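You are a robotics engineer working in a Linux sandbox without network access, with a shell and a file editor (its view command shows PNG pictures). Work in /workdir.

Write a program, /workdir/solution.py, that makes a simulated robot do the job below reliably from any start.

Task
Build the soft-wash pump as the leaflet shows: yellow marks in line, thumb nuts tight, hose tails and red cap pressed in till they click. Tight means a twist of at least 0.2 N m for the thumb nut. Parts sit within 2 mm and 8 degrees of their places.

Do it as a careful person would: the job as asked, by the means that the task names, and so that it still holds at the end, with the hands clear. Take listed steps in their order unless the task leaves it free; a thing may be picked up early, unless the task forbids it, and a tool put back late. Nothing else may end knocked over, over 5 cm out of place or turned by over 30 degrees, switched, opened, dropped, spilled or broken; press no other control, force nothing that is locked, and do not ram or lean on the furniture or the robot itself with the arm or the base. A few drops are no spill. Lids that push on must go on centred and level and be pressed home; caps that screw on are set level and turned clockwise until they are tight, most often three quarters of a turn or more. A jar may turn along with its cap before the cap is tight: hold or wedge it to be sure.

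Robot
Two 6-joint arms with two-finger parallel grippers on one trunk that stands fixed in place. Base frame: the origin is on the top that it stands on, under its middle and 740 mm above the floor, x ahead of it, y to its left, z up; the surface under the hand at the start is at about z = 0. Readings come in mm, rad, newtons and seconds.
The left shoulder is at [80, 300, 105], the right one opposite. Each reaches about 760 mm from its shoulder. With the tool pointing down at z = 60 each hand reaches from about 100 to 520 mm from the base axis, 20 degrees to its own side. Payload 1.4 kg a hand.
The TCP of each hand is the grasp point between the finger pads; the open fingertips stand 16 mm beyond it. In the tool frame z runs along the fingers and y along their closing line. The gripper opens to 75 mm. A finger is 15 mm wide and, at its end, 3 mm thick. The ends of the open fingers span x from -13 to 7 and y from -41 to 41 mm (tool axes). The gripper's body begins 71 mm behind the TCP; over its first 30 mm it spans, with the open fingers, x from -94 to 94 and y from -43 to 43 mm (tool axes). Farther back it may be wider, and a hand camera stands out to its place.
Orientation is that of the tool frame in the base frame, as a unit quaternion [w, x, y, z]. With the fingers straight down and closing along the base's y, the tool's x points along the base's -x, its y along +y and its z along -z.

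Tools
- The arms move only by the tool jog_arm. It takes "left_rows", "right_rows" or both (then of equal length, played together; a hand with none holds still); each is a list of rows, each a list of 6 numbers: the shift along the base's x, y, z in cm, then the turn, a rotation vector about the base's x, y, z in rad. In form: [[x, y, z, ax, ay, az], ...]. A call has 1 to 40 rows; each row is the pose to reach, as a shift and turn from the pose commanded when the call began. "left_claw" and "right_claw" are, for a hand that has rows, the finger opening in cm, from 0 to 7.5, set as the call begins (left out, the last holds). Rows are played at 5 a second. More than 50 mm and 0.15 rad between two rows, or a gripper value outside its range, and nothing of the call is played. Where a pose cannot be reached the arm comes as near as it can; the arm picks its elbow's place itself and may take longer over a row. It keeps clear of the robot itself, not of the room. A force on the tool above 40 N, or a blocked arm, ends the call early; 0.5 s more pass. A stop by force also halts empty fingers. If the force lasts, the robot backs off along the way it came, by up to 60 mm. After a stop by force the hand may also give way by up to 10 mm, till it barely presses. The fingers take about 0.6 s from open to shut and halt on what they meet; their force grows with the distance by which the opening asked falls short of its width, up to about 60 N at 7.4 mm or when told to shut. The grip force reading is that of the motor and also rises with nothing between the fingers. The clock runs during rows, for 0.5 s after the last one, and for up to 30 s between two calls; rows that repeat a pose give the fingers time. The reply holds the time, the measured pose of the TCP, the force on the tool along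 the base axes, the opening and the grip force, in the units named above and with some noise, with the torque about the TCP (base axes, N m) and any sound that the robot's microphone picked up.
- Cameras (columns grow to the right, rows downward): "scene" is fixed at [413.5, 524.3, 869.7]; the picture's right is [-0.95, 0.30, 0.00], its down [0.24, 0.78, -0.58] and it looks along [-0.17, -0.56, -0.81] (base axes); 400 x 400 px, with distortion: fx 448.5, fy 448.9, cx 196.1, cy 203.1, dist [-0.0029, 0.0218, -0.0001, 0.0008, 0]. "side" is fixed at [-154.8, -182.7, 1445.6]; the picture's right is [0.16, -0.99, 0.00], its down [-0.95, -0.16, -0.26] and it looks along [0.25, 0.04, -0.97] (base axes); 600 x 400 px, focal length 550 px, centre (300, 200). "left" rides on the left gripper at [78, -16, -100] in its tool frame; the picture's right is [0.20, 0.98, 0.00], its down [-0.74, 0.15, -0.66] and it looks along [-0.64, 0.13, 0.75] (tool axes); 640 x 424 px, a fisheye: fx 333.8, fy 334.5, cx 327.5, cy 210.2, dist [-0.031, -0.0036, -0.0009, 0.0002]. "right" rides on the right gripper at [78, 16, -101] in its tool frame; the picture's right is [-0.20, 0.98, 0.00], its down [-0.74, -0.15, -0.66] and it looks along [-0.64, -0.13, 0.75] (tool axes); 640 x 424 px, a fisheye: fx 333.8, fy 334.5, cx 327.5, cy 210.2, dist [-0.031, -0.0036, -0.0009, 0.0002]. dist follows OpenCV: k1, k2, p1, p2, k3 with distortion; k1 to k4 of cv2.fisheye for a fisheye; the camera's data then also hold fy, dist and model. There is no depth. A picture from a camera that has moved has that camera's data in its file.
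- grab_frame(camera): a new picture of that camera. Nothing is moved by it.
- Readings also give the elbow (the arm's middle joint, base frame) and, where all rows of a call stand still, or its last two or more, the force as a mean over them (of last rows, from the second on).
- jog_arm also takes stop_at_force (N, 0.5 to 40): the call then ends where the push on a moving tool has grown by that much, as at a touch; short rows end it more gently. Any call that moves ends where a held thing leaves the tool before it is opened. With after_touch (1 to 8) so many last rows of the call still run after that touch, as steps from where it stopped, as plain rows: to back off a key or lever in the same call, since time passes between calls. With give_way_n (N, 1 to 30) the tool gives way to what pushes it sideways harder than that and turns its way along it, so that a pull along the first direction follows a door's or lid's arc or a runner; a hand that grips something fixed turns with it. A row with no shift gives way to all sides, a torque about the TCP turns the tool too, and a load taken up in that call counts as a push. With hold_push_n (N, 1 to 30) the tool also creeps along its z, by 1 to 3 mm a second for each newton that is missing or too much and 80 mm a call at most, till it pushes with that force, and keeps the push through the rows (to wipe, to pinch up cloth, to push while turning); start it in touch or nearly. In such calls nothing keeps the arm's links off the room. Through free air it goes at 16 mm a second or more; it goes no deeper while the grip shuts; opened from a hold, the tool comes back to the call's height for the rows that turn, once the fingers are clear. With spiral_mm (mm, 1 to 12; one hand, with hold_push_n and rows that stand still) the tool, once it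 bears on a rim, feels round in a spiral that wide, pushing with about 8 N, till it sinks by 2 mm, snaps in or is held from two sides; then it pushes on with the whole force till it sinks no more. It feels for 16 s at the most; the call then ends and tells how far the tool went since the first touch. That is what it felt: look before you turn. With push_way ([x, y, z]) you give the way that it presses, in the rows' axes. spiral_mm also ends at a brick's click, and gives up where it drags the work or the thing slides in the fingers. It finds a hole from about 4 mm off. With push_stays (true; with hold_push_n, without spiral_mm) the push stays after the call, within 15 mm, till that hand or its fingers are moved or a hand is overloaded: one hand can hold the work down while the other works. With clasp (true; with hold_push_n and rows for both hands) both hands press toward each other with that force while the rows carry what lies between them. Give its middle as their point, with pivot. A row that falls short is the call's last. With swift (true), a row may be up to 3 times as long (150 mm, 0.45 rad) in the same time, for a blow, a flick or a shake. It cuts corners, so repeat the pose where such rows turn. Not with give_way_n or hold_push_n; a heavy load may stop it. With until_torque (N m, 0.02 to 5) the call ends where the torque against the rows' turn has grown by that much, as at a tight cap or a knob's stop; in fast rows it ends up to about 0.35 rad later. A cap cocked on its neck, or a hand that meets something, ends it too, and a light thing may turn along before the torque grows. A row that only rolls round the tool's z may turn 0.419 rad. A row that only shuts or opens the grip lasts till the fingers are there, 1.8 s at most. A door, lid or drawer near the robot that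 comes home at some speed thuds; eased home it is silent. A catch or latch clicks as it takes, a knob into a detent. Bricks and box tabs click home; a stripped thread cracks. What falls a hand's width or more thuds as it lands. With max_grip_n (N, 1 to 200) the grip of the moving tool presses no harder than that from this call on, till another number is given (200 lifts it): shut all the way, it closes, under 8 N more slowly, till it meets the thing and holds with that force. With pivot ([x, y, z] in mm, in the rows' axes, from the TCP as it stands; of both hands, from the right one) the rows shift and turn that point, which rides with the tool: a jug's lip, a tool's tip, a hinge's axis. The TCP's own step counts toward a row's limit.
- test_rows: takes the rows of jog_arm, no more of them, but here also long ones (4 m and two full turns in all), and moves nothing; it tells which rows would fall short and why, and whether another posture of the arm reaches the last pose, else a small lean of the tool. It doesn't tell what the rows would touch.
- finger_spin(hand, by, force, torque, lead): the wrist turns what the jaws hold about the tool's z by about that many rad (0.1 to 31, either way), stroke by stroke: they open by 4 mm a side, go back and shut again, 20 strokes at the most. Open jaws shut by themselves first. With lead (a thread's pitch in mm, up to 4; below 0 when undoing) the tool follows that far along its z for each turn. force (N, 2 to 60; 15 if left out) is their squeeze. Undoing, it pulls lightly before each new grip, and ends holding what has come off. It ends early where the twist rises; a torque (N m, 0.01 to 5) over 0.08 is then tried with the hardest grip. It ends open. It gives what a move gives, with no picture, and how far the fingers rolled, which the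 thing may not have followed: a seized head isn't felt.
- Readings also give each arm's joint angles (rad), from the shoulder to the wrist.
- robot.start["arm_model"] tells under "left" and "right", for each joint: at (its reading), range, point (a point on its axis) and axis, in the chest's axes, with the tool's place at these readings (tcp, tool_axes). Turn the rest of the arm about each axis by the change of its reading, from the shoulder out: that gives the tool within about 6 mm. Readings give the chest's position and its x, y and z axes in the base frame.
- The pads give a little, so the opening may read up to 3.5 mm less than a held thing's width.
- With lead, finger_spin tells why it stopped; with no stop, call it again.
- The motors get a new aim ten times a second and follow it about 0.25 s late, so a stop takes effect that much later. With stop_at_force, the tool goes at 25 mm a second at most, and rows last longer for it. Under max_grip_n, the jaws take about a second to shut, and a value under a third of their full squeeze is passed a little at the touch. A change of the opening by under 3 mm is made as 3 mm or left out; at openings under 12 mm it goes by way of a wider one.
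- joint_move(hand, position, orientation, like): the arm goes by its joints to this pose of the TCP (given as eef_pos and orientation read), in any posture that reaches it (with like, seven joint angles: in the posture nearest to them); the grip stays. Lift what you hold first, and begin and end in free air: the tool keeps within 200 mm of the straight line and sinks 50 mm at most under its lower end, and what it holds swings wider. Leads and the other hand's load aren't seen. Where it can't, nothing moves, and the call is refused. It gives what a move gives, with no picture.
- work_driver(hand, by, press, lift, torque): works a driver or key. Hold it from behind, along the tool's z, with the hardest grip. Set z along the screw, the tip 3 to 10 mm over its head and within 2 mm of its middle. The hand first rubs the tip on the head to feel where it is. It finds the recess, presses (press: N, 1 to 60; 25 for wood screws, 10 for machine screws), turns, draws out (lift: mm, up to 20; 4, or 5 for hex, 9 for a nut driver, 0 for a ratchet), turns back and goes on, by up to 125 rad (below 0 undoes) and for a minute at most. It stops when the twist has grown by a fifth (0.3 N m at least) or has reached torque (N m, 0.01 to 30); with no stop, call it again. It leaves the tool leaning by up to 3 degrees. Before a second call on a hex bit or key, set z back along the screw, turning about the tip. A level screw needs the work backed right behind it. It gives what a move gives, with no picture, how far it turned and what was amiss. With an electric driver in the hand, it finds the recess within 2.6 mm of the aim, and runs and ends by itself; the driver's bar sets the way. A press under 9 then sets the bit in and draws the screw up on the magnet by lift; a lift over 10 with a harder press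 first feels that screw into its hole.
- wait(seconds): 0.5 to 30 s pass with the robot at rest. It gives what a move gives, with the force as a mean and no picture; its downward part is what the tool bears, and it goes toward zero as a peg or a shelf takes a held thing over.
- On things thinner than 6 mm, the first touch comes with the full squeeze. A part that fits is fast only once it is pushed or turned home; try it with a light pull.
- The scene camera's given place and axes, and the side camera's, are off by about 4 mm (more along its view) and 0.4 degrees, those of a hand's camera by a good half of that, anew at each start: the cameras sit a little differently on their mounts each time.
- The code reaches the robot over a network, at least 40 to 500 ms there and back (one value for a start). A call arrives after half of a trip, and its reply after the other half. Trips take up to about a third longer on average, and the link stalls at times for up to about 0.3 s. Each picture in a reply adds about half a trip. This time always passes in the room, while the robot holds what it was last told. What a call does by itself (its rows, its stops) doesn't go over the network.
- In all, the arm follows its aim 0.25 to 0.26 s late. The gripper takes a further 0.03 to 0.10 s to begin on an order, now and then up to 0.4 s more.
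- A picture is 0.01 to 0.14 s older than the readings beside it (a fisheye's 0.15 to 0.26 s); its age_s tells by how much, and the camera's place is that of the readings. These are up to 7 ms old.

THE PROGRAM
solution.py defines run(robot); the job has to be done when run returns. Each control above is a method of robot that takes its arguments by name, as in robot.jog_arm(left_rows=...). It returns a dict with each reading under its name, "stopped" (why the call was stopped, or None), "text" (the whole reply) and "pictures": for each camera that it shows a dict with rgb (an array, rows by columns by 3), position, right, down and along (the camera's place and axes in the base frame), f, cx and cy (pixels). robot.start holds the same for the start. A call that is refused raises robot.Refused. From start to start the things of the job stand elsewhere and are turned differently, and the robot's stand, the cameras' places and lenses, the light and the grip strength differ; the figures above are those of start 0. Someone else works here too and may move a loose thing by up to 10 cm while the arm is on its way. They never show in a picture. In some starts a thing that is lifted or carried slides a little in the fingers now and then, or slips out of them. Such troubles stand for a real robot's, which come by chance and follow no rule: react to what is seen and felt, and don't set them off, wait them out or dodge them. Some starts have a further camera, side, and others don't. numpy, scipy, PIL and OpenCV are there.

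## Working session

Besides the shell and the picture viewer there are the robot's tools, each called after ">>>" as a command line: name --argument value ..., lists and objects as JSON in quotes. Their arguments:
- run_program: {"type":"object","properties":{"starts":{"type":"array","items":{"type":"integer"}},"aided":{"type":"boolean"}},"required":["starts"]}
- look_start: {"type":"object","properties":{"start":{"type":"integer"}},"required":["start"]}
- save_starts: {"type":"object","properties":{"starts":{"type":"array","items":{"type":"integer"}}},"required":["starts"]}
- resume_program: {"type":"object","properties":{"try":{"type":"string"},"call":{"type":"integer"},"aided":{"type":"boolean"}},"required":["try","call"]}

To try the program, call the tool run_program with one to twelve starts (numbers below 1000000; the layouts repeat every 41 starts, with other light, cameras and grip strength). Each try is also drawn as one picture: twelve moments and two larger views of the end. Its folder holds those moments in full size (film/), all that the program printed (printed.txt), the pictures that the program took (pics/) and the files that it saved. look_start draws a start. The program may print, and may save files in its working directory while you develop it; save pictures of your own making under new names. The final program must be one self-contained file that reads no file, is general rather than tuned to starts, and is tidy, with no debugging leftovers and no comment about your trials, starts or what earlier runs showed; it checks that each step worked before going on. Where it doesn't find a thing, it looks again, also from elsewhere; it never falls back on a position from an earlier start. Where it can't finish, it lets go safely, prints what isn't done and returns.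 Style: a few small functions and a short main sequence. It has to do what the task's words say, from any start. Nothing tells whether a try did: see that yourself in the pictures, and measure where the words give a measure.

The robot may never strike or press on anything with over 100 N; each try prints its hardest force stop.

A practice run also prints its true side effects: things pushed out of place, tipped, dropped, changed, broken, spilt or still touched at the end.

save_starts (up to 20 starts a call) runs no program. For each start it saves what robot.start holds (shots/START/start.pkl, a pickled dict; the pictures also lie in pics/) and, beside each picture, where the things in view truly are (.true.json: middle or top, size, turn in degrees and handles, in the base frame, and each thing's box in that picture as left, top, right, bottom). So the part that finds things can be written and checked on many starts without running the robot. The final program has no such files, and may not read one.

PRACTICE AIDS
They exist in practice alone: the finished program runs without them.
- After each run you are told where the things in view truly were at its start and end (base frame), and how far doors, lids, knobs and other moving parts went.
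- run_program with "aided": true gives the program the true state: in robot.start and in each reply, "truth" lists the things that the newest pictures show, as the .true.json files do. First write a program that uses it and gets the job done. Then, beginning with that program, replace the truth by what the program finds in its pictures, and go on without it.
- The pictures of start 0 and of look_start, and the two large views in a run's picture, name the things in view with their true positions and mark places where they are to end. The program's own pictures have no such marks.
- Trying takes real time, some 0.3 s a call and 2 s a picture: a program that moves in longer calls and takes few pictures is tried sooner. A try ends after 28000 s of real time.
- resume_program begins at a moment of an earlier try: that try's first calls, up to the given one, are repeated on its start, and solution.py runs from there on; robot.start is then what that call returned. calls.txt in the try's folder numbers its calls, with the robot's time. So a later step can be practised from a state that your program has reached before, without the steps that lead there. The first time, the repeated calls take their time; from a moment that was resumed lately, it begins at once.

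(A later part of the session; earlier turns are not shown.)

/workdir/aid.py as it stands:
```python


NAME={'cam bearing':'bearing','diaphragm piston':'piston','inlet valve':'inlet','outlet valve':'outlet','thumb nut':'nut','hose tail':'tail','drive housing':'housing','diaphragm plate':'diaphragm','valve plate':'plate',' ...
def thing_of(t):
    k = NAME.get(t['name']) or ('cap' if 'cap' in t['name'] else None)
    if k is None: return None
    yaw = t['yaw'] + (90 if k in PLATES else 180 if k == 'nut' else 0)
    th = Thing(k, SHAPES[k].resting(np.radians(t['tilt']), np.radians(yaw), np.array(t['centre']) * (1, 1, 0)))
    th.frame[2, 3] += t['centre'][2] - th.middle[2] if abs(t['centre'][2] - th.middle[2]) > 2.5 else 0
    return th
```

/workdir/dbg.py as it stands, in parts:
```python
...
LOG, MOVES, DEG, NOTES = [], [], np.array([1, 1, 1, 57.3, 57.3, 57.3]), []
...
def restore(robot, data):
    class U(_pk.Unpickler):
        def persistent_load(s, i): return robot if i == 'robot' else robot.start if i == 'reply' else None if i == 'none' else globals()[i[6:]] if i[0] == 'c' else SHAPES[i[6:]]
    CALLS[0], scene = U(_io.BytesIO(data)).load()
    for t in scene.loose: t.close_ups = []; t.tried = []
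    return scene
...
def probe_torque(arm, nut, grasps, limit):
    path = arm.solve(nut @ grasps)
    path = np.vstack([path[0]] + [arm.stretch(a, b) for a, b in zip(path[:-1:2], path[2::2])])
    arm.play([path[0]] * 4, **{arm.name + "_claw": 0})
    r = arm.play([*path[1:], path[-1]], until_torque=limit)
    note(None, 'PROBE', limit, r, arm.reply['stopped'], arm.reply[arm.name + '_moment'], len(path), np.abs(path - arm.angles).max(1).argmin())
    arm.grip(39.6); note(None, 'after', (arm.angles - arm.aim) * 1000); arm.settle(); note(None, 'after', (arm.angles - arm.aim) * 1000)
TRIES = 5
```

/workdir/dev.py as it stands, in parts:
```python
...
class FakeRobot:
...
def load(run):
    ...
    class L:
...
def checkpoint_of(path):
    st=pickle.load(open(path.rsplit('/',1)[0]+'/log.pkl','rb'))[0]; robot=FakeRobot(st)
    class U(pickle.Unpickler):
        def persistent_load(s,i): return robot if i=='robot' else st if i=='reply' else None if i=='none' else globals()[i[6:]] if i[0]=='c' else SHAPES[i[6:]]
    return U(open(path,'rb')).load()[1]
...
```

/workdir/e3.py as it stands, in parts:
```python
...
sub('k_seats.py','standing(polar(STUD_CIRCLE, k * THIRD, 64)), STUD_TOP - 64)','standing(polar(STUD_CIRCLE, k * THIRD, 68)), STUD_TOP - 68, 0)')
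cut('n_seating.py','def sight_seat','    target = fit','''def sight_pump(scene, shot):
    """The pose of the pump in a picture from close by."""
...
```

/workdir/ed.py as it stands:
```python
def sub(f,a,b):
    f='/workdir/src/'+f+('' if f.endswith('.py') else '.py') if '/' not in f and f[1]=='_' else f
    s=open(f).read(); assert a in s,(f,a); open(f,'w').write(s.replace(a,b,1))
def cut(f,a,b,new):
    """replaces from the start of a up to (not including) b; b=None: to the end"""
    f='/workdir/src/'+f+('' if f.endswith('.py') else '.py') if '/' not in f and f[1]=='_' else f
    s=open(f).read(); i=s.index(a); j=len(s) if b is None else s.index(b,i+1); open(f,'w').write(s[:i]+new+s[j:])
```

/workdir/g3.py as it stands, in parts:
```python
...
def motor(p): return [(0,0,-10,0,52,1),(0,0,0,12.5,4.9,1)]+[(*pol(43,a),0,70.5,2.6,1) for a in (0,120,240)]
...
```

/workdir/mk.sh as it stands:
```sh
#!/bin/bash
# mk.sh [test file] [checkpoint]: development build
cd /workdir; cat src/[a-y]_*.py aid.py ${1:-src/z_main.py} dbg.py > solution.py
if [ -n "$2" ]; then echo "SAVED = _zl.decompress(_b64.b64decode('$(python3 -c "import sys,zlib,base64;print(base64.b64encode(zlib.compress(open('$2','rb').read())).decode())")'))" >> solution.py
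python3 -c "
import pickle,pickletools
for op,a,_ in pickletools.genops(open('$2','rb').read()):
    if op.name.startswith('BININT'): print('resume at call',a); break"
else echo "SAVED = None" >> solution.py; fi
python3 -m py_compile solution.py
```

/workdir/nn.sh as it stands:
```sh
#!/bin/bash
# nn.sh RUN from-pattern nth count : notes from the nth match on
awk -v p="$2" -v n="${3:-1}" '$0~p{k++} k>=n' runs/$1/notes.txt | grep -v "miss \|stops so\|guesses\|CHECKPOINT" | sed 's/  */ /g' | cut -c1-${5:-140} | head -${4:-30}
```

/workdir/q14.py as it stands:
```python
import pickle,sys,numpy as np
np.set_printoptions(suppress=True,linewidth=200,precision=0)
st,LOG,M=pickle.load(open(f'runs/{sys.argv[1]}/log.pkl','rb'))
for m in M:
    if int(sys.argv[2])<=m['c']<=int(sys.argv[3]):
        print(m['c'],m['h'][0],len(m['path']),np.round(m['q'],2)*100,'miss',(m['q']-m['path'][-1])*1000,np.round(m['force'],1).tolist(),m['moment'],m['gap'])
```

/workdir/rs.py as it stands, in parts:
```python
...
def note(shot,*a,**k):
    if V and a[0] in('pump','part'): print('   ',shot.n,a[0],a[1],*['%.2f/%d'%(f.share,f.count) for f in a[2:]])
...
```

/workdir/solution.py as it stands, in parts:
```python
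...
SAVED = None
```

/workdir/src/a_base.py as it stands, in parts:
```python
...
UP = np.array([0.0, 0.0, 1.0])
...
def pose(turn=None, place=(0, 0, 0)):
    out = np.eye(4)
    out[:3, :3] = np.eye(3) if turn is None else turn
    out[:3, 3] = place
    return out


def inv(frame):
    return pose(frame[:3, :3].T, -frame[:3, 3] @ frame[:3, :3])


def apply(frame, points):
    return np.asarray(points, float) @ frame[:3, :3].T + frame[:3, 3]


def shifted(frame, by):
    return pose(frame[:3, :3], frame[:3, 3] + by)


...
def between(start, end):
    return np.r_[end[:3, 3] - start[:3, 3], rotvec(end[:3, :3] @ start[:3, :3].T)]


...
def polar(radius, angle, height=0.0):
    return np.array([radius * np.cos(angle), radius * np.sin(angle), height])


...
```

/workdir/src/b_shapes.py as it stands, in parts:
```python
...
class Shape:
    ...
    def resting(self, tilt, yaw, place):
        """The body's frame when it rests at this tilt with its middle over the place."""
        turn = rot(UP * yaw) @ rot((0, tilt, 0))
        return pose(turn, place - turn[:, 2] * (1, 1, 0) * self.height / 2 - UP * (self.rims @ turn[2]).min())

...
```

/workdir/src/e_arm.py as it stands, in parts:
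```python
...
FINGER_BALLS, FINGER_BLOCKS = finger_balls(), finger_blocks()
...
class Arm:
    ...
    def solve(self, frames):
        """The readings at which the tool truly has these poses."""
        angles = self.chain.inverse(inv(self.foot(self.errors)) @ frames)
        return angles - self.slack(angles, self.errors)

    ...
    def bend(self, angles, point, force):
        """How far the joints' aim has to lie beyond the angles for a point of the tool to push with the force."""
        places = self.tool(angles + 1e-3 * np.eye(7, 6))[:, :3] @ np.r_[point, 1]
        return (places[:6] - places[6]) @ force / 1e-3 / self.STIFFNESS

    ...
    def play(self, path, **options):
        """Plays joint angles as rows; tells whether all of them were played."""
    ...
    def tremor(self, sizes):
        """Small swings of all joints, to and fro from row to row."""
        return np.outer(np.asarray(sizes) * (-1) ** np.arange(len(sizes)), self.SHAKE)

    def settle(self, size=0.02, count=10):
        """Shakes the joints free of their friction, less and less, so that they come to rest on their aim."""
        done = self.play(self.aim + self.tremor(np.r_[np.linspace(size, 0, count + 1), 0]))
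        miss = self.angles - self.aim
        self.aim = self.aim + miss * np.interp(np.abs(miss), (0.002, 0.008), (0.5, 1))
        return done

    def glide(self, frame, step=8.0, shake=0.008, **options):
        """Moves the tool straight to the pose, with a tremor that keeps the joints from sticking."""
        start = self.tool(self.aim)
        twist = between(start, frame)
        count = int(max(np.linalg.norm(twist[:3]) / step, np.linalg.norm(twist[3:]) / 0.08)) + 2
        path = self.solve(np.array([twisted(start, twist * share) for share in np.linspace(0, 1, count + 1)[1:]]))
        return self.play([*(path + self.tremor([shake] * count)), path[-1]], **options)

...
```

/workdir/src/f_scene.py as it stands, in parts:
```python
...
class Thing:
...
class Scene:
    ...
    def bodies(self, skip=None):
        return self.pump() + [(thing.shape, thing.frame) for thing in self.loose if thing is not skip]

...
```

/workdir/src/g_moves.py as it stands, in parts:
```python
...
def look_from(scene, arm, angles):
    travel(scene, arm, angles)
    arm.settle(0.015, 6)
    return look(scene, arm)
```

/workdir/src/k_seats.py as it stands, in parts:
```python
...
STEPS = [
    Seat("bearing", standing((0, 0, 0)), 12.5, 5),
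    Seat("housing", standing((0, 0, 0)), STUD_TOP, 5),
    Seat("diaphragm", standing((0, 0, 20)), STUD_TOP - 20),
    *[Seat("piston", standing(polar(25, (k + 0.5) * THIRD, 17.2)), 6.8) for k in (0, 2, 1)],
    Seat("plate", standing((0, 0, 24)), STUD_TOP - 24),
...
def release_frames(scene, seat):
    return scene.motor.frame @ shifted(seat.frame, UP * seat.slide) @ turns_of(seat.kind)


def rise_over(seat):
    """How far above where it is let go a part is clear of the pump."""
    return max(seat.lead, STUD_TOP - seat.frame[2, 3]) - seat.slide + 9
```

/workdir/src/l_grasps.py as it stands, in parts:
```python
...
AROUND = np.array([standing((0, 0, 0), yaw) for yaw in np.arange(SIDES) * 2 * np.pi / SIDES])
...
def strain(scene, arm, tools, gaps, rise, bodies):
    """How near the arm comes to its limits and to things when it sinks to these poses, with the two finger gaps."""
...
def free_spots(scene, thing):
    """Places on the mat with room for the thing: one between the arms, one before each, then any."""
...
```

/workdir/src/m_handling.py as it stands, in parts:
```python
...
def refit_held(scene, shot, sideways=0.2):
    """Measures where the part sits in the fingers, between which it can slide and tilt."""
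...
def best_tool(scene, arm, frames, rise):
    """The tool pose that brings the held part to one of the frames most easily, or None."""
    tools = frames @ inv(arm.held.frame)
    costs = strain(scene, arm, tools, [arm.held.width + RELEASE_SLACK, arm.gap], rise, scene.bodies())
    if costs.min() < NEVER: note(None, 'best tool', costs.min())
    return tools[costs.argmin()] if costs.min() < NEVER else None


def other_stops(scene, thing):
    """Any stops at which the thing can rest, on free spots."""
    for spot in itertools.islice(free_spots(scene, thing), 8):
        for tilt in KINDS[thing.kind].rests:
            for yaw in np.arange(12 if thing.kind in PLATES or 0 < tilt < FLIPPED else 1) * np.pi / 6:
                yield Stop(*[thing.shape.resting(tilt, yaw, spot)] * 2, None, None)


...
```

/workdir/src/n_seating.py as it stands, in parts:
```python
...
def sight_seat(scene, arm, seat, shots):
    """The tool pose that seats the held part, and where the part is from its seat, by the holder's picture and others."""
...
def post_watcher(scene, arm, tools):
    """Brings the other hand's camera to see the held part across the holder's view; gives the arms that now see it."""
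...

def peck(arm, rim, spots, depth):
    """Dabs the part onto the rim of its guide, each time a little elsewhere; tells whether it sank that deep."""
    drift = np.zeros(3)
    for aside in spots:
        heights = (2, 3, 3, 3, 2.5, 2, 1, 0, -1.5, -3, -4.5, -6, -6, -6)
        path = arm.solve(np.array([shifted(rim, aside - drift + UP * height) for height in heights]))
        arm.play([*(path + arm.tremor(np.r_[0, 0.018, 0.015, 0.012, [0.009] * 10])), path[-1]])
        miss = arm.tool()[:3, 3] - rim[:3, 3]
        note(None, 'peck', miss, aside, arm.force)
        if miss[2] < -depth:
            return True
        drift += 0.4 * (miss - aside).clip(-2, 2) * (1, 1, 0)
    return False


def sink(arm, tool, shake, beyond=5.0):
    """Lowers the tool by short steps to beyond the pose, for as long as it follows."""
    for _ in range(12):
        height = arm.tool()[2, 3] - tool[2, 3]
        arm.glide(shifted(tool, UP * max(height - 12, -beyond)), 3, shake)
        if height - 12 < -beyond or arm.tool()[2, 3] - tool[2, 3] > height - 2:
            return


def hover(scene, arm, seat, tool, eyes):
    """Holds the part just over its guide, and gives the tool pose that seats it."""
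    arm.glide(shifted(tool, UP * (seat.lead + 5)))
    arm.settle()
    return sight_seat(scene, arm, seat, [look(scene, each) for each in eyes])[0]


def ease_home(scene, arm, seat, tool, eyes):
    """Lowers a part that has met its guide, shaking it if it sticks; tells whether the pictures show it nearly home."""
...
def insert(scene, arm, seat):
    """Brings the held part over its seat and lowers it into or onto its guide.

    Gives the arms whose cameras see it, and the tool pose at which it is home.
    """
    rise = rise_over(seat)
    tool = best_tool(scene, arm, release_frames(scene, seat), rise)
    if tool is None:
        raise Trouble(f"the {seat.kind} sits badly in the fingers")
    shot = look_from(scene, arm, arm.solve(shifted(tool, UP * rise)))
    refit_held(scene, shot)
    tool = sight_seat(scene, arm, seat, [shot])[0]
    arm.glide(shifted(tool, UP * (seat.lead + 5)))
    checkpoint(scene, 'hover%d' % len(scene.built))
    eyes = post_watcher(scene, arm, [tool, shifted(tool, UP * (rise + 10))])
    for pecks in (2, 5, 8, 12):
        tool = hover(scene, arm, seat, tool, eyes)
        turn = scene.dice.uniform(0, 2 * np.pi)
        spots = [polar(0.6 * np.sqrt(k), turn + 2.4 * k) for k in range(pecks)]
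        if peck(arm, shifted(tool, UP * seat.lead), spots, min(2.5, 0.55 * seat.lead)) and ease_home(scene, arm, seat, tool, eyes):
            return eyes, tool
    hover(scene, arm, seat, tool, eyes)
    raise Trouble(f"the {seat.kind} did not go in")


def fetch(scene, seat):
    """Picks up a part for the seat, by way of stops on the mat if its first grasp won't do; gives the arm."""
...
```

```bash
cd /workdir && grep -l spiral runs/*/calls.txt *.py 2>/dev/null | head; ls runs | tr '\n' ' ' | cut -c1-1500; sed -n 1,3p runs/036_start170/calls.txt | cut -c1-200
```

```text
003_start3 004_start0 005_start0 006_start0 007_start0 008_start0 008_start5 009_start0 009_start41 009_start82 010_start1 010_start2 011_start1 011_start13 011_start17 011_start3 011_start4 011_start9 012_start1 012_start13 012_start3 012_start4 013_start1 013_start4 014_start4 015_start4 016_start4 017_start1 017_start13 017_start4 018_start1 018_start13 018_start4 019_start1 020_start1 020_start13 020_start4 021_start4 022_start4 023_start4 024_start4 025_start13 026_start4 027_start4 028_start4 029_start4 030_start4 031_start0 031_start10 031_start11 031_start12 031_start14 031_start2 031_start3 031_start5 031_start6 031_start7 031_start8 031_start9 032_start123 032_start124 032_start125 032_start126 032_start127 032_start128 033_start125 033_start127 034_start123 034_start124 034_start125 034_start126 034_start127 034_start128 034_start129 034_start130 034_start131 034_start132 034_start133 034_start134 035_start123 036_start164 036_start165 036_start166 036_start167 036_start170 036_start172 036_start174 036_start175 036_start176 036_start177 036_start178 036_start179 
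1 1.3 s jog_arm
2 3.5 s jog_arm
3 4.8 s jog_arm
```

```bash
cd /workdir && cat > t4.py <<'E'

def aim_at(arm, frames, force):
    path = arm.solve(np.array(frames))
    return path + arm.bend(path[len(path) // 2], arm.held.frame[:3, 3], -UP * 1.0) * np.array(force)[:, None]

def rub(arm, rim, R, F, per=6, shake=0.009):
    n = 32
    rs = R * np.sqrt(np.linspace(0, 1, n)); a0 = np.random.uniform(0, 6.28)
    frames = [shifted(rim, UP * h) for h in (3, 2, 1, 0, -1)] + [shifted(rim, polar(r, a0 + k * 2 * np.pi / per, -2)) for k, r in enumerate(rs)] + [shifted(rim, -2 * UP)] * 2
    path = aim_at(arm, frames, [0, 0, 0, F / 3, F / 1.5] + [F] * (n + 2))
    arm.play([*(path + arm.tremor([shake] * len(path))), path[-1]])

def hop(arm, rim, R, F):
    a0 = np.random.uniform(0, 6.28); frames = []; fs = []
    for k in range(9):
        at = polar(R * np.sqrt(k / 8), a0 + 2.4 * k)
        frames += [shifted(rim, at + UP * h) for h in (1, 1, -2, -2)]; fs += [0, 0, F, F]
    frames += [frames[-1]] * 2; fs += [F] * 2
    path = aim_at(arm, frames, fs)
    arm.play([*(path + arm.tremor([0.009] * len(path))), path[-1]])

def one(arm, rim, F):
    hs = (2, 3, 3, 3, 2.5, 2, 1, 0, -1, -2, -2, -2, -2, -2)
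    path = aim_at(arm, [shifted(rim, UP * h) for h in hs], [0] * 8 + [F / 3, F / 1.5] + [F] * 4)
    arm.play([*(path + arm.tremor(np.r_[0, 0.018, 0.015, 0.012, [0.009] * 10])), path[-1]])

def builtin(arm, rim):
    arm.glide(shifted(rim, UP * 1), 3)
    arm.play([arm.aim] * 3, hold_push_n=5, spiral_mm=4, push_way=[0, 0, -1])
    arm.aim = arm.angles

def run(robot):
    scene = restore(robot, SAVED); seat = STEPS[scene.done]
    arm = fetch(scene, seat); rise = rise_over(seat)
    tool = best_tool(scene, arm, release_frames(scene, seat), rise)
    shot = look_from(scene, arm, arm.solve(shifted(tool, UP * rise))); refit_held(scene, shot)
    tool = sight_seat(scene, arm, seat, [shot])[0]
    arm.glide(shifted(tool, UP * (seat.lead + 5)))
    eyes = post_watcher(scene, arm, [tool, shifted(tool, UP * (rise + 10))])
    ways = dict(one2=lambda r: one(arm, r, 2.5), rub32=lambda r: rub(arm, r, 3, 2), rub52=lambda r: rub(arm, r, 5, 2), rub54=lambda r: rub(arm, r, 5, 4), rub51=lambda r: rub(arm, r, 4, 1),
                hop=lambda r: hop(arm, r, 2, 2.5), builtin=lambda r: builtin(arm, r))
    for name, way in ways.items():
        tool = hover(scene, arm, seat, tool, eyes); out = []
        for k, d in enumerate((0, 0, 0, 1.2, 1.2, 1.2, 1.2, 2.4, 2.4, 2.4, 2.4)):
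            rim = shifted(tool, polar(d, k * np.pi / 2, seat.lead))
            arm.glide(shifted(rim, UP * 8), 3); arm.settle(0.02, 6)
            way(rim)
            m = between(shifted(tool, UP * seat.lead), arm.tool()) * DEG
            note(None, 'TEST', name, d, m, arm.force)
            out.append('%.1f' % m[2])
            arm.glide(shifted(tool, UP * (seat.lead + 8)), 3)
        print(name, ' '.join(out))
E
./mk.sh t4.py runs/036_start174/cp_16.pkl
```

```text
resume at call 929
```

>>> resume_program --try "036_start174" --call 929

```text
start 174: the program ran to its end; ended at 3862 s after 369 calls; force stops 0; side effects: sw tail is still touched; picture: runs/037_start174/film.png
truly, at the start (base frame, mm): cam bearing middle [225.0, -125.0, 6.0], turned -163.0 degrees; drive housing middle [174.0, 168.0, 10.0], turned -130.0 degrees; diaphragm plate middle [215.0, 382.0, 8.0], turned 29.0 degrees; diaphragm piston middle [486.0, -44.0, 8.0], turned 53.0 degrees; inlet valve middle [251.0, 59.0, 8.0], turned -85.0 degrees; diaphragm piston middle [489.0, 263.0, 8.0], turned 101.0 degrees; inlet valve middle [219.0, -34.0, 8.0], turned 96.0 degrees; diaphragm piston middle [313.0, 92.0, 8.0], turned -67.0 degrees; inlet valve middle [487.0, -145.0, 8.0], turned 21.0 degrees; valve plate middle [363.0, 357.0, 15.0], turned 175.0 degrees; outlet valve middle [208.0, 20.0, 8.0], turned 26.0 degrees; pump cover middle [494.0, 589.0, 22.0], turned 84.0 degrees; thumb nut middle [489.0, 6.0, 13.0], turned 26.0 degrees; thumb nut middle [454.0, 162.0, 13.0], turned 101.0 degrees; thumb nut middle [492.0, 108.0, 13.0], turned 114.0 degrees; hose tail middle [495.0, -95.0, 8.0], turned 17.0 degrees
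truly, at the end (base frame, mm): cam bearing middle [355.0, 185.0, 108.0], turned -153.0 degrees; drive housing middle [355.0, 185.0, 112.0], turned 150.0 degrees; diaphragm plate middle [355.0, 185.0, 130.0], turned 30.0 degrees; valve plate middle [355.0, 185.0, 141.0], turned 150.0 degrees; pump cover middle [355.0, 185.0, 168.0], turned -90.0 degrees; thumb nut middle [399.0, 185.0, 180.0], turned 37.0 degrees; thumb nut middle [334.0, 147.0, 180.0], turned 87.0 degrees; thumb nut middle [334.0, 222.0, 180.0], turned 161.0 degrees; hose tail middle [495.0, -95.0, 8.0], turned 17.0 degrees; hose tail middle [373.0, 153.0, 187.0], turned -111.0 degrees; pressure cap middle [355.0, 185.0, 194.0], turned 72.0 degrees; pump motor middle [356.0, 185.0, 90.0], turned -90.0 degrees; pump leaflet middle [624.0, 185.0, 133.0], turned -90.0 degrees
one2 -9.7 -9.5 -8.1 -0.7 -9.6 -0.7 -9.4 -0.6 -0.4 -0.7 -0.6
rub32 -8.9 -8.5 -9.2 -9.3 -9.2 -0.2 -0.2 0.1 0.1 -0.1 -0.1
rub52 -8.8 -8.6 -8.5 -8.1 -8.1 -8.3 -3.6 -8.1 0.3 -8.6 0.9
rub54 -9.5 -9.5 -9.6 -9.8 -9.4 -9.4 -9.4 -0.6 -9.6 -9.8 -9.8
rub51 -8.2 -8.0 -7.8 -8.3 -7.8 -3.7 -7.3 -4.2 -5.5 0.7 -5.8
hop -9.2 -9.6 -9.5 -9.3 -9.3 -9.3 -9.5 -0.4 -0.4 -9.6 0.0
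builtin -6.4 -6.1 -8.9 -13.4 -13.5 -13.7 -13.5 -13.8 -13.3 -13.6 -13.2
```

```bash
cd /workdir && python3 - <<'E'
from ed import *
cut('n_seating','def peck(','def sink(','''def bear_along(arm, frames, forces, shakes):
    """Leads the tool through the poses while the held part bears down with the forces."""
    path = arm.solve(np.array(frames))
    push = np.outer(forces, arm.bend(path[-1], arm.held.frame[:3, 3], -UP))
    arm.play([*(path + push + arm.tremor(shakes)), path[-1] + push[-1]])


def rub_in(arm, rim, depth, turn):
    """Sets the part on the rim of its guide and rubs it round in a growing spiral; tells whether it sank that deep."""
    heights, force = np.array([3, 3, 3, 2.5, 2, 1, 0, -1, -2, -2, -2, -2, -2]), 2.5
    bear_along(arm, [shifted(rim, UP * height) for height in heights], force * (-heights / 2).clip(0), np.r_[0.018, 0.015, 0.012, [0.009] * 10])
    middle = shifted(rim, -0.5 * (arm.tool()[:3, 3] - rim[:3, 3]).clip(-2, 2) * (1, 1, 0))
    for steps in np.arange(48).reshape(4, 12):
        note(None, 'peck', arm.tool()[:3, 3] - rim[:3, 3], force, arm.force)
        height = arm.tool()[2, 3] - rim[2, 3]
        if height < -depth:
            return True
        force = min(7, force + 1.5) if height > 1.2 else max(4, force)
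        bear_along(arm, [shifted(middle, polar(0.9 * np.sqrt(k + 1), turn + k * np.pi / 3, -2)) for k in steps], [force] * 12, [0.009] * 12)
    note(None, 'peck', arm.tool()[:3, 3] - rim[:3, 3], force, arm.force)
    return arm.tool()[2, 3] - rim[2, 3] < -depth


''')
cut('n_seating','    arm.glide(shifted(tool, UP * (seat.lead + 5)))\n    arm.settle()\n    return sight_seat','    arm.settle()\n    return sight_seat','''    for height in (5, 10, 16, 24):
        arm.glide(shifted(tool, UP * (seat.lead + height)), 4, 0.014)
        if arm.tool()[2, 3] > tool[2, 3] + seat.lead + 2:
            break
    arm.glide(shifted(tool, UP * (seat.lead + 5)))
''')
cut('n_seating','    for pecks in (2, 5, 8, 12):','            return eyes, tool','''    for turn in range(4):
        tool = hover(scene, arm, seat, tool, eyes)
        if rub_in(arm, shifted(tool, UP * seat.lead), min(2.5, 0.55 * seat.lead), turn) and ease_home(scene, arm, seat, tool, eyes):
''')
E
./nn.sh 036_start179 "TROUBLE" 3 1 200; grep -n "TROUBLE" runs/036_start179/notes.txt | cut -c1-200; grep -n "stroke\|strokes" runs/036_start179/notes.txt | cut -c1-100 | sed -n '1,60p'
```

```text
c796 TROUBLE the nut did not go in
260:c405 TROUBLE the piston sits badly in the fingers
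307:c464 TROUBLE the plate is not where it was
593:c796 TROUBLE the nut did not go in
672:c880 TROUBLE the nut did not go in
729:c972 TROUBLE row 5 steps farther than a row can; nothing moved
734:c982 TROUBLE row 5 steps farther than a row can; nothing moved
741:c997 TROUBLE the nut did not get tight
706:c925 strokes left 13 1.12 [-6.6 -2.4 32.3]
708:c934 stroke 20 0.04 24.50 [-4.1  0.2 -3.2]
709:c936 stroke 20 0.11 24.50 [-3.3 -0.6 -2.3]
710:c938 stroke 20 0.07 24.50 [-3.7  1.1 -2.6]
711:c940 stroke 20 0.07 24.50 [-4.3  0.  -2. ]
712:c942 stroke 20 0.10 24.50 [-4.7  0.1 -1.9]
713:c944 stroke 20 0.04 24.50 [-3.4  0.4 -2.3]
714:c946 stroke 20 0.13 24.50 [-4.8  0.1 -2.6]
715:c948 stroke 20 0.11 24.50 [-3.7  0.7 -2.3]
716:c950 stroke 20 0.06 24.50 [-4.1  0.5 -2.1]
717:c952 stroke 20 0.06 24.50 [-3.4  0.  -2.4]
718:c954 stroke 20 0.09 24.50 [-3.4 -0.1 -1.1]
719:c956 stroke 20 0.12 24.50 [-3.2  1.6 -2.8]
720:c958 stroke 20 0.08 24.50 [-3.5  0.7 -1.5]
721:c960 stroke 20 0.08 24.50 [-3.  -0.3 -1.4]
722:c962 stroke 20 0.14 24.50 [-3.2 -0.4 -2.7]
723:c964 stroke 20 0.08 24.50 [-2.3 -0.7 -2.2]
724:c966 stroke 20 0.04 24.50 [-4.7  0.4 -2.3]
725:c968 stroke 20 0.09 24.50 [-4.   0.2 -2.5]
726:c970 stroke 20 0.28 24.50 [-4.2 -1.9 -1.5]
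728:c972 stroke 20 0.00 0.00 [-0.6  0.6  0.3]
730:c974 strokes left 13 1.12 [-6.6 -2.4 32.3]
733:c982 stroke 20 -0.03 0.00 [ 0.3 -1.1 -0.1]
735:c984 strokes left 13 1.12 [-6.6 -2.4 32.3]
737:c992 stroke 20 0.31 24.50 [-4.4 -1.3 -2.1]
738:c994 stroke 20 0.02 0.00 [-5.   0.5 -2.3]
```

```bash
cd /workdir && sed -n 725,742p runs/036_start179/notes.txt | cut -c1-330; python3 q14.py 036_start179 969 997 | cut -c1-170; sed -n 250,262p runs/036_start179/notes.txt | cut -c1-200;  sed -n 300,312p runs/036_start179/notes.txt | cut -c1-200
```

```text
c968 stroke 20 0.09 24.50 [-4.   0.2 -2.5]
c970 stroke 20 0.28 24.50 [-4.2 -1.9 -1.5]
c972   ! stopped in row 12 (left hand): the held thing left the tool; the commanded pose is now the measured one
c972 stroke 20 0.00 0.00 [-0.6  0.6  0.3]
c972 TROUBLE row 5 steps farther than a row can; nothing moved
c974 strokes left 13 1.12 [-6.6 -2.4 32.3]
c979 #245 pump [-1.3  0.  -1.1 -0.1 -0.   0.5] sh 0.63/413
c982   ! stopped in row 14 (left hand): the held thing left the tool; the commanded pose is now the measured one
c982 stroke 20 -0.03 0.00 [ 0.3 -1.1 -0.1]
c982 TROUBLE row 5 steps farther than a row can; nothing moved
c984 strokes left 13 1.12 [-6.6 -2.4 32.3]
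c989 #246 pump [-1.2 -0.1 -0.6 -0.1 -0.1  0.7] sh 0.64/411
c992 stroke 20 0.31 24.50 [-4.4 -1.3 -2.1]
c994 stroke 20 0.02 0.00 [-5.   0.5 -2.3]
c997 #247 pump [ 0.2 -0.  -0.4 -0.1 -1.1 -1.4] sh 0.58/364
c997 #247 SEATED nut 0.1/0.82 2.5/0.53 6.6/0.44 9.4/0.45 103
c997 TROUBLE the nut did not get tight
969 l 25 [-107.   42.  121.  110. -109. -130.] miss [  3. -26.  13. -19.   9.  14.] [-0.4, 5.7, -2.6] [-0.05, 0.06, -0.05] 39.4
970 l 26 [-47.  27. 143.  76. 103.  86.] miss [ -4.  -6. -21.   3. -28. -48.] [-4.2, -1.9, -1.5] [0.07, 0.15, 0.28] 24.5
971 l 25 [-108.   43.  119.  112. -109. -130.] miss [  2. -18.  -4.  -1.  12.   7.] [-0.9, 6.3, -3.4] [-0.05, 0.0, -0.03] 39.6
972 l 26 [-96.  -2. 188.  12. -56. -37.] miss [ -489.  -301.   429.  -636. -1620. -1275.] [-0.6, 0.6, 0.3] [0.06, 0.0, 0.0] 0.0
973 l 4 [-95.  -2. 175.  26. -56. -37.] miss [ 3. -1. 13. -9.  6.  2.] [-0.6, 1.9, -2.9] [-0.01, -0.04, 0.06] 0.0
974 r 1 [-80.  -7. 125. 143.  -1.  -1.] miss [  4.  31. -54.  33.  -8.  -7.] [0.2, 0.2, -0.2] [0.0, 0.0, -0.01] 32.4
975 l 1 [-95.  -2. 175.  26. -56. -37.] miss [ 3.  0. 12. -9.  3.  1.] [0.6, 0.5, -2.9] [-0.03, -0.05, 0.02] 0.0
976 l 3 [-96.  -2. 175.  26. -56. -36.] miss [ 2.  1.  8. -3.  2.  3.] [-0.5, 1.5, -2.2] [-0.03, -0.04, 0.02] 40.1
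977 l 13 [-106.   49.  101.  126. -104. -128.] miss [ 6. 14. -2.  0. 12. 12.] [1.9, -5.1, 2.2] [0.03, 0.07, -0.02] 40.1
978 l 8 [-106.   49.  102.  125. -105. -129.] miss [ 3.  8.  7. -3.  4.  1.] [-0.3, 0.4, -0.4] [-0.04, 0.01, 0.03] 40.1
980 l 5 [-107.   45.  115.  116. -106. -132.] miss [-2. -0. -3.  0. -1.  4.] [0.0, 3.8, -2.0] [-0.02, 0.01, -0.05] 40.1
981 l 12 [-106.   45.  115.  116. -106. -132.] miss [ 1. -7. -5.  1.  1.  4.] [1.1, -1.7, 1.2] [0.02, -0.01, 0.01] 40.1
982 l 26 [-89.  -6. 192.  10. -36. -29.] miss [ -432.  -344.   464.  -656. -1454. -1168.] [0.3, -1.1, -0.1] [-0.03, -0.03, -0.03] 0.0
983 l 4 [-88.  -6. 179.  23. -36. -29.] miss [  2.  -1.  16. -10.   4.   2.] [-1.6, 2.1, -2.5] [-0.07, 0.0, 0.01] 0.0
984 r 1 [-80.  -7. 125. 143.  -1.  -1.] miss [  4.  32. -55.  34.  -8.  -6.] [-0.3, 0.3, -0.3] [0.0, -0.02, -0.01] 32.4
985 l 1 [-89.  -6. 179.  23. -36. -29.] miss [ 1. -0. 12. -6.  2. -0.] [-0.7, 1.2, -1.2] [-0.04, -0.02, -0.01] 0.0
986 l 3 [-89.  -6. 179.  23. -36. -29.] miss [-1. -1. 12. -6. -1.  0.] [-1.3, 1.4, -2.4] [-0.04, -0.04, -0.03] 40.1
987 l 21 [-106.   49.  101.  126. -104. -129.] miss [ 6. 11. -3.  6. 16. -0.] [2.0, -5.1, 2.2] [0.01, 0.09, -0.02] 40.1
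988 l 8 [-106.   49.  102.  126. -105. -130.] miss [ 1. 10. -0.  9.  3. -8.] [0.7, -3.3, 0.9] [0.01, 0.04, 0.0] 40.1
990 l 5 [-106.   45.  115.  116. -105. -132.] miss [ 3. -7.  6. -9.  4. 11.] [0.6, -0.8, 0.3] [0.03, 0.03, -0.02] 40.1
991 l 12 [-107.   45.  116.  117. -106. -132.] miss [  0. -10.  10.  -6.   1.   3.] [0.8, 1.6, -1.3] [0.0, -0.01, 0.0] 40.1
992 l 26 [-46.  27. 145.  75. 105.  84.] miss [ -2.  -5. -10.   6. -39. -33.] [-4.4, -1.3, -2.1] [0.11, -0.01, 0.31] 24.5
993 l 25 [-106.   44.  115.  117. -105. -132.] miss [  5. -15.  -1.  -1.  11.   9.] [-0.1, 4.2, -2.8] [-0.07, 0.04, -0.04] 39.6
994 l 26 [-46.  27. 144.  76. 109.  87.] miss [ -3.  -5. -16.  13.   4.  -1.] [-5.0, 0.5, -2.3] [0.03, -0.01, 0.02] 0.0
995 l 25 [-106.   44.  115.  117. -105. -132.] miss [  4. -16.   4.  -3.  11.   7.] [-0.1, -1.1, 0.3] [0.0, 0.04, -0.04] 40.1
996 l 6 [-106.   48.   97.  130. -105. -132.] miss [  2. -14.   5.  -8.   9.   6.] [-0.8, 3.0, -1.5] [0.0, 0.06, -0.05] 40.1
c390 #108 INSPECT piston piston [-1.1  0.8 -0.4] 0.00 0.77 0.99
c390 #108 locate piston [-0.  -0.  -0.   0.  -0.5 -0. ] sh 0.78/91
c393 #109 locate piston [ 0.2  0.1 -0.  -0.  -0.6 -0.1] sh 0.76/188
c394 miss [-2.6 -0.3 -7.3 -0.3  0.6 -0.1]
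c396 miss [-1.1 -0.5 -2.1  0.   0.2 -0. ]
c398 miss [-0.2 -0.   1.6  0.2  0.  -0.2]
c400 miss [ 0.4  0.4  2.4  0.2 -0.1  0. ]
c402 #110 locate piston [-0.4 -0.1  0.5 -0.7 -0.4 -2.7] sh 0.65/285
c403 gap 16.30 17.80 55.20
c405 #111 held [-0.3  0.2 -0.1  0.   0.1 -0. ] sh 0.58/64 sh 0.59/64
c405 TROUBLE the piston sits badly in the fingers
c407 best tool 0.04
c415 cost 5.35 0.07 0.50
c454 #121 OFFSET piston [ 0.8  0.9 -7.2] [  0.3  -0.2 -29.7] step [ 0.1  0.  -0.4  0.  -0.  -0. ] [0.3 0.  3.9]
c457 #123 pump [ 0.1  0.3  0.4 -0.6  0.5 -0.4] sh 0.74/868
c457 #123 SEATED piston -0.2/0.82 2.8/0.47 8.5/0.48 10.5/0.30 61
c457 CHECKPOINT 6
c458 cost 5.32 1.45 0.60
c458 PLAN plate right [356.3 177.   15. ] None
c464 #124 INSPECT plate plate [6.3 1.9 4.5] 46.38 0.23 0.49
c464 TROUBLE the plate is not where it was
c476 AROUND [356.3 177.   15. ] [126, 127]
c476 FOUND plate [399.4 206.2  15. ] 0.00 0.94 0.99
c477 cost 5.36 1.49 0.50
c477 PLAN plate left [399.4 206.2  15. ] None
c482 #128 INSPECT plate plate [0.2 1.4 1.6] 0.03 0.88 1.00
```

```bash
cd /workdir && grep -n "TROUBLE" runs/036_start165/notes.txt | cut -c1-120 | head -4; grep -n -B22 -m1 "no place was" runs/036_start165/notes.txt | grep -v "miss\|guess" | cut -c1-170; cat > q16.py <<'E'
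from dev import *
scene=checkpoint_of('runs/036_start175/cp_hover17.pkl'); arm=next(a for a in scene.arms if a.held)
print(arm.held.frame, arm.gap)
for k,stop in zip(range(13),other_stops(scene,arm.held)):
    tools=stop.release@AROUND@inv(arm.held.frame)
    c=strain(scene,arm,tools,[arm.held.width+6,arm.gap],40,scene.bodies())
    j=np.argmin(tools[:,2,2]); t=tools[j]
    print(stop.release[:3,3],c.min(),t[:3,2],t[2,3],apply(t,FINGER_BALLS[:3,:3]+(0,11,0))[:,2])
E
python3 q16.py
```

```text
750:c1010 TROUBLE no place was found to put the tail down
751:c1012 TROUBLE no place was found to put the tail down
752:c1014 TROUBLE no place was found to put the tail down
753:c1016 TROUBLE no place was found to put the tail down
728-c986 #224 locate tail [ 0.  -0.1 -0.4 -0.3  0.4  0.3] sh 0.53/468
729-c987 gap 15.60 16.50 51.80
730-c989 #225 held [ 0.6 -0.4  0.5 -0.1 -0.2  0.2] sh 0.39/109 sh 0.52/111
731-c989 best tool 0.34
732-c995 RESCUE left 10.40 59.02 [ 1.3  0.   0.1  5.3 12.8]
733-c995 RESCUE left 16.50 59.02 [-1.9  0.  -0.1 14.5 12.3]
734-c995 RESCUE left 10.80 59.01 [ 1.3 -0.  -0.3 29.   9.2]
735-c995 RESCUE left 42.00 59.06 [ 2.9  0.1 -0.1 21.8 12.9]
736-c995 RESCUE right 10.40 3.23 [ 0.4  0.5 -0.7  6.9 12.8]
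737-c995 RESCUE right 16.50 2.26 [ 0.3  0.4 -0.2 17.7 12.9]
738-c995 RESCUE right 10.80 -0.91 [ 0.7  0.  -0.  38.9 12.4]
739-c995 RESCUE right 42.00 -3.34 [-0.1 -0.1 -0.  22.  12.7]
740-c995 PLAN tail right [ 444.2 -396.8    8.3] None
742-c1000 #226 INSPECT tail tail [ 0.1 -2.7 -2.6] 0.48 0.72 0.71
743-c1000 #226 locate tail [ 0.  -0.  -2.2 -0.3  0.1 -0. ] sh 0.72/162
744-c1003 #227 locate tail [-0.1 -0.   0.4 -0.3  0.1 -0.5] sh 0.66/318
747-c1007 #228 locate tail [-1.1  0.7  2.1 -0.2  0.1 -0.2] sh 0.51/470
748-c1008 gap 41.50 42.00 51.80
749-c1010 #229 held [-0.2 -1.4 -0.1 -0.2 -0.   0.4] sh 0.33/137 sh 0.43/138
750:c1010 TROUBLE no place was found to put the tail down
[[-0.19 -0.01 -0.98 17.34]
 [ 0.    1.   -0.01 -0.25]
 [ 0.98 -0.   -0.19 14.48]
 [ 0.    0.    0.    1.  ]] 15.5
[159.2   45.    11.27] 1000.0 [-0.33 -0.   -0.95] 19.30100532612191 [4.57 5.99 7.41]
[161.99  34.6   11.27] 1000.0 [-0.28 -0.17 -0.95] 19.30100532612191 [4.57 5.99 7.41]
[169.6   26.99  11.27] 1000.0 [-0.16 -0.28 -0.95] 19.30100532612191 [4.57 5.99 7.41]
[180.    24.2   11.27] 1000.0 [ 0.   -0.33 -0.95] 19.30100532612191 [4.57 5.99 7.41]
[190.4   26.99  11.27] 1000.0 [ 0.17 -0.28 -0.95] 19.30100532612191 [4.57 5.99 7.41]
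[198.01  34.6   11.27] 1000.0 [ 0.28 -0.16 -0.95] 19.30100532612191 [4.57 5.99 7.41]
[200.8   45.    11.27] 1000.0 [ 0.33  0.   -0.95] 19.30100532612191 [4.57 5.99 7.41]
[198.01  55.4   11.27] 1000.0 [ 0.28  0.17 -0.95] 19.30100532612191 [4.57 5.99 7.41]
[190.4   63.01  11.27] 1000.0 [ 0.16  0.28 -0.95] 19.30100532612191 [4.57 5.99 7.41]
[180.    65.8   11.27] 1000.0 [-0.    0.33 -0.95] 19.30100532612191 [4.57 5.99 7.41]
[169.6   63.01  11.27] 4.214809832342698 [-0.17  0.28 -0.95] 19.30100532612191 [4.57 5.99 7.41]
[161.99  55.4   11.27] 1000.0 [-0.28  0.16 -0.95] 19.30100532612191 [4.57 5.99 7.41]
[180.  45.   0.] 1000.0 [ 0.98 -0.   -0.19] 19.796399012758336 [19.95 15.7  11.44]
```

```bash
cd /workdir && ls runs/036_start165/cp_1[5-9]*; sed -n 716,722p runs/036_start165/notes.txt | cut -c1-150; cat > q16.py <<'E'
from dev import *
for f in ('runs/036_start175/cp_hover17.pkl','runs/036_start165/cp_17.pkl'):
    scene=checkpoint_of(f); arm=scene.arms[1]
    if arm.held is None:
        arm.held=Thing('tail',pose(np.array([[0,1,0],[0,0,1],[1,0,0.]]),(2.5,-21,12.7))); arm.held.width=42; arm.gap=41.5
    print(scene.motor.frame[:3,3],[(t.kind,t.middle) for t in scene.loose])
    for spot in itertools.islice(free_spots(scene,arm.held),8):
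        fr=np.array([arm.held.shape.resting(1.71,y,spot) for y in np.arange(12)*np.pi/6])
        tools=fr[:,None]@AROUND@inv(arm.held.frame); t0=time.time()
        c=strain(scene,arm,tools,[arm.held.width+6,arm.gap],40,scene.bodies())
        print(spot,c.min(1).clip(0,99).round(),time.time()-t0)
E
python3 q16.py
```

```text
runs/036_start165/cp_15.pkl
runs/036_start165/cp_16.pkl
c969 press 13.00 [-2.7 -0.9 -5.2 -0.   0.6  0.1] [-0.4  0.  12.2] 0.00
c973 #221 pump [-2.4  0.1 -1.   0.2  1.5 -0.8] sh 0.68/647
c973 #221 SEATED cap -0.3/0.70 1.2/0.48 5.8/0.35 10.3/0.30 67
c973 CHECKPOINT 16
c974 cost 15.53 1.08 -1.88
c974 PLAN tail right [ 541.7 -566.6    8.3] [244.1   8.2  11.2]
c979 guesses tail 98 e0.65 f0.99 a545 =1.55; tail 98 e0.62 f0.99 a520 =1.46; tail 98 e0.57 f0.93 a460 =1.32;
[357.96  90.59 102.  ] [('tail', array([225.  ,   0.  ,   8.31]))]
[180.  45.   0.] [99. 99. 99. 99. 99. 99. 99. 99. 99. 99.  4. 99.] 0.016697406768798828
[285. 255.   0.] [99. 99. 99. 99. 99. 99. 99. 99. 99. 99. 99. 99.] 0.0010273456573486328
[ 285. -285.    0.] [ 1.  1.  1.  0.  1. 99. 99. 99.  1.  0.  0.  1.] 0.03158736228942871
[240. -75.   0.] [ 1.  5. 99.  3.  1.  0.  3. 99. 99. 99.  0.  1.] 0.03108692169189453
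[ 240. -195.    0.] [ 1.  1.  1.  0.  0.  1. 99. 99. 99.  1.  0.  1.] 0.0302278995513916
[ 150. -345.    0.] [99.  1.  1.  2. 99. 99. 99. 99. 99. 99.  1. 99.] 0.017706632614135742
[240.  75.   0.] [99. 99. 99. 99.  2.  1.  2. 99. 99. 99. 99. 99.] 0.01732921600341797
[ 180. -150.    0.] [ 0.  1.  1.  0.  0.  0.  1. 99. 99.  2.  0.  0.] 0.03764772415161133Traceback (most recent call last):
  File "/workdir/q16.py", line 3, in <module>
    scene=checkpoint_of(f); arm=scene.arms[1]
  File "/workdir/dev.py", line 40, in checkpoint_of
    return U(open(path,'rb')).load()[1]
             ~~~~^^^^^^^^^^^
FileNotFoundError: [Errno 2] No such file or directory: 'runs/036_start165/cp_17.pkl'
```

```bash
cd /workdir && grep -n -B8 -m1 "no place was" runs/036_start175/notes.txt | cut -c1-170; cat > q16.py <<'E'
from dev import *
for f,n in (('runs/036_start175/cp_hover17.pkl',272),('runs/036_start165/cp_16.pkl',229)):
    scene=checkpoint_of(f); arm=scene.arms[1]; arms,L=load(f.split('/')[1]); s=L[n]
    arm.held=Thing('tail',inv(s.arm.tool(s.angles))@s.e['fits'][-1][1]); arm.gap=s.gap; arm.held.width=s.gap+1
    print(scene.motor.frame[:3,3],[(t.kind,t.middle) for t in scene.loose]); print(arm.held.frame)
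    for spot in itertools.islice(free_spots(scene,arm.held),8):
        fr=np.array([arm.held.shape.resting(1.71,y,spot) for y in np.arange(12)*np.pi/6])
        tools=fr[:,None]@AROUND@inv(arm.held.frame); t0=time.time()
        c=strain(scene,arm,tools,[arm.held.width+6,arm.gap],40,scene.bodies())
        t=tools[0][np.argmin(tools[0][:,2,2])]
        print(spot,c.min(1).clip(0,99).round(),[apply(t,(FINGER_BALLS[:3,:3]+(0,arm.gap/2+3.5,0))*(1,k,1))[:,2].min().round(1) for k in(-1,1)])
E
python3 q16.py
```

```text
977-c1257 peck [1.1 0.1 0.4] [ 1.8 -0.5  0. ] [-1.5 -2.5 -0.7]
978-c1258 peck [-0.2  0.7  0. ] [-1.1  1.7  0. ] [0.8 0.9 1.4]
979-c1262 #272 pump [-1.1  0.6 -0.1 -0.1  0.2 -0.9] sh 0.65/502
980-c1262 #273 pump [-0.5 -0.3  0.7 -0.3 -0.7 -0.1] sh 0.70/999
981-c1262 #272 part [ 0.1  0.3  0.2 -0.   0.2 -0. ] sh 0.78/96 sh 0.76/97
982-c1262 #273 part [ 0.1 -0.  -0.1  0.1  0.1  0. ] sh 0.85/52 sh 0.83/52
983-c1262 #272 OFFSET tail [-0.6  0.   6.2] [ 0.  -0.  70.9] step [-0.  -0.   0.1  0.   0.1  0. ] [-0.3  1.  -0.1]
984-c1262 TROUBLE the tail did not go in
985:c1264 TROUBLE no place was found to put the tail down
[357.96  90.59 102.  ] [('tail', array([225.  ,   0.  ,   8.31]))]
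[[-0.19 -0.01 -0.98 19.14]
 [ 0.    1.   -0.01  0.18]
 [ 0.98 -0.   -0.19 11.78]
 [ 0.    0.    0.    1.  ]]
[180.  45.   0.] [99. 99. 99. 99. 99. 99. 99. 99. 99. 99. 99. 99.] [np.float64(1.4), np.float64(1.5)]
[285. 255.   0.] [99. 99. 99. 99. 99. 99. 99. 99. 99. 99. 99. 99.] [np.float64(1.4), np.float64(1.5)]
[ 285. -285.    0.] [99. 99. 99. 99. 99. 99. 99. 99. 99. 99. 99. 99.] [np.float64(1.4), np.float64(1.5)]
[240. -75.   0.] [99. 99. 99. 99. 99. 99. 99. 99. 99. 99. 99. 99.] [np.float64(1.4), np.float64(1.5)]
[ 240. -195.    0.] [99. 99. 99. 99. 99. 99. 99. 99. 99. 99. 99. 99.] [np.float64(1.4), np.float64(1.5)]
[ 150. -345.    0.] [99. 99. 99. 99. 99. 99. 99. 99. 99. 99. 99. 99.] [np.float64(1.4), np.float64(1.5)]
[240.  75.   0.] [99. 99. 99. 99. 99. 99. 99. 99. 99. 99. 99. 99.] [np.float64(1.4), np.float64(1.5)]
[ 180. -150.    0.] [99. 99. 99. 99. 99. 99. 99. 99. 99. 99. 99. 99.] [np.float64(1.4), np.float64(1.5)]
[ 349.07 -216.2   102.  ] [('tail', array([ 541.73, -566.58,    8.31])), ('tail', array([ 444.19, -396.83,    8.31]))]
[[  0.04   1.    -0.01   3.05]
 [  0.     0.01   1.   -23.35]
 [  1.    -0.04  -0.    10.15]
 [  0.     0.     0.     1.  ]]
[225.   0.   0.] [99. 99. 99. 99. 99. 99. 99. 99. 99. 99. 99. 99.] [np.float64(7.2), np.float64(-0.1)]
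[285. 255.   0.] [99. 99. 99. 99. 99. 99. 99. 99. 99. 99. 99. 99.] [np.float64(7.2), np.float64(-0.1)]
[ 225. -255.    0.] [99. 99. 99. 99. 99. 99. 99. 99. 99. 99. 99. 99.] [np.float64(7.2), np.float64(-0.1)]
[255. 105.   0.] [99. 99. 99. 99. 99. 99. 99. 99. 99. 99. 99. 99.] [np.float64(7.2), np.float64(-0.1)]
[315. 330.   0.] [99. 99. 99. 99. 99. 99. 99. 99. 99. 99. 99. 99.] [np.float64(7.2), np.float64(-0.1)]
[ 180. -180.    0.] [99. 99. 99. 99. 99. 99. 99. 99. 99. 99. 99. 99.] [np.float64(7.2), np.float64(-0.1)]
[ 465. -270.    0.] [99. 99. 99. 99. 99. 99. 99. 99. 99. 99. 99. 99.] [np.float64(7.2), np.float64(-0.1)]
[210. 135.   0.] [99. 99. 99. 99. 99. 99. 99. 99. 99. 99. 99. 99.] [np.float64(7.2), np.float64(-0.1)]
```

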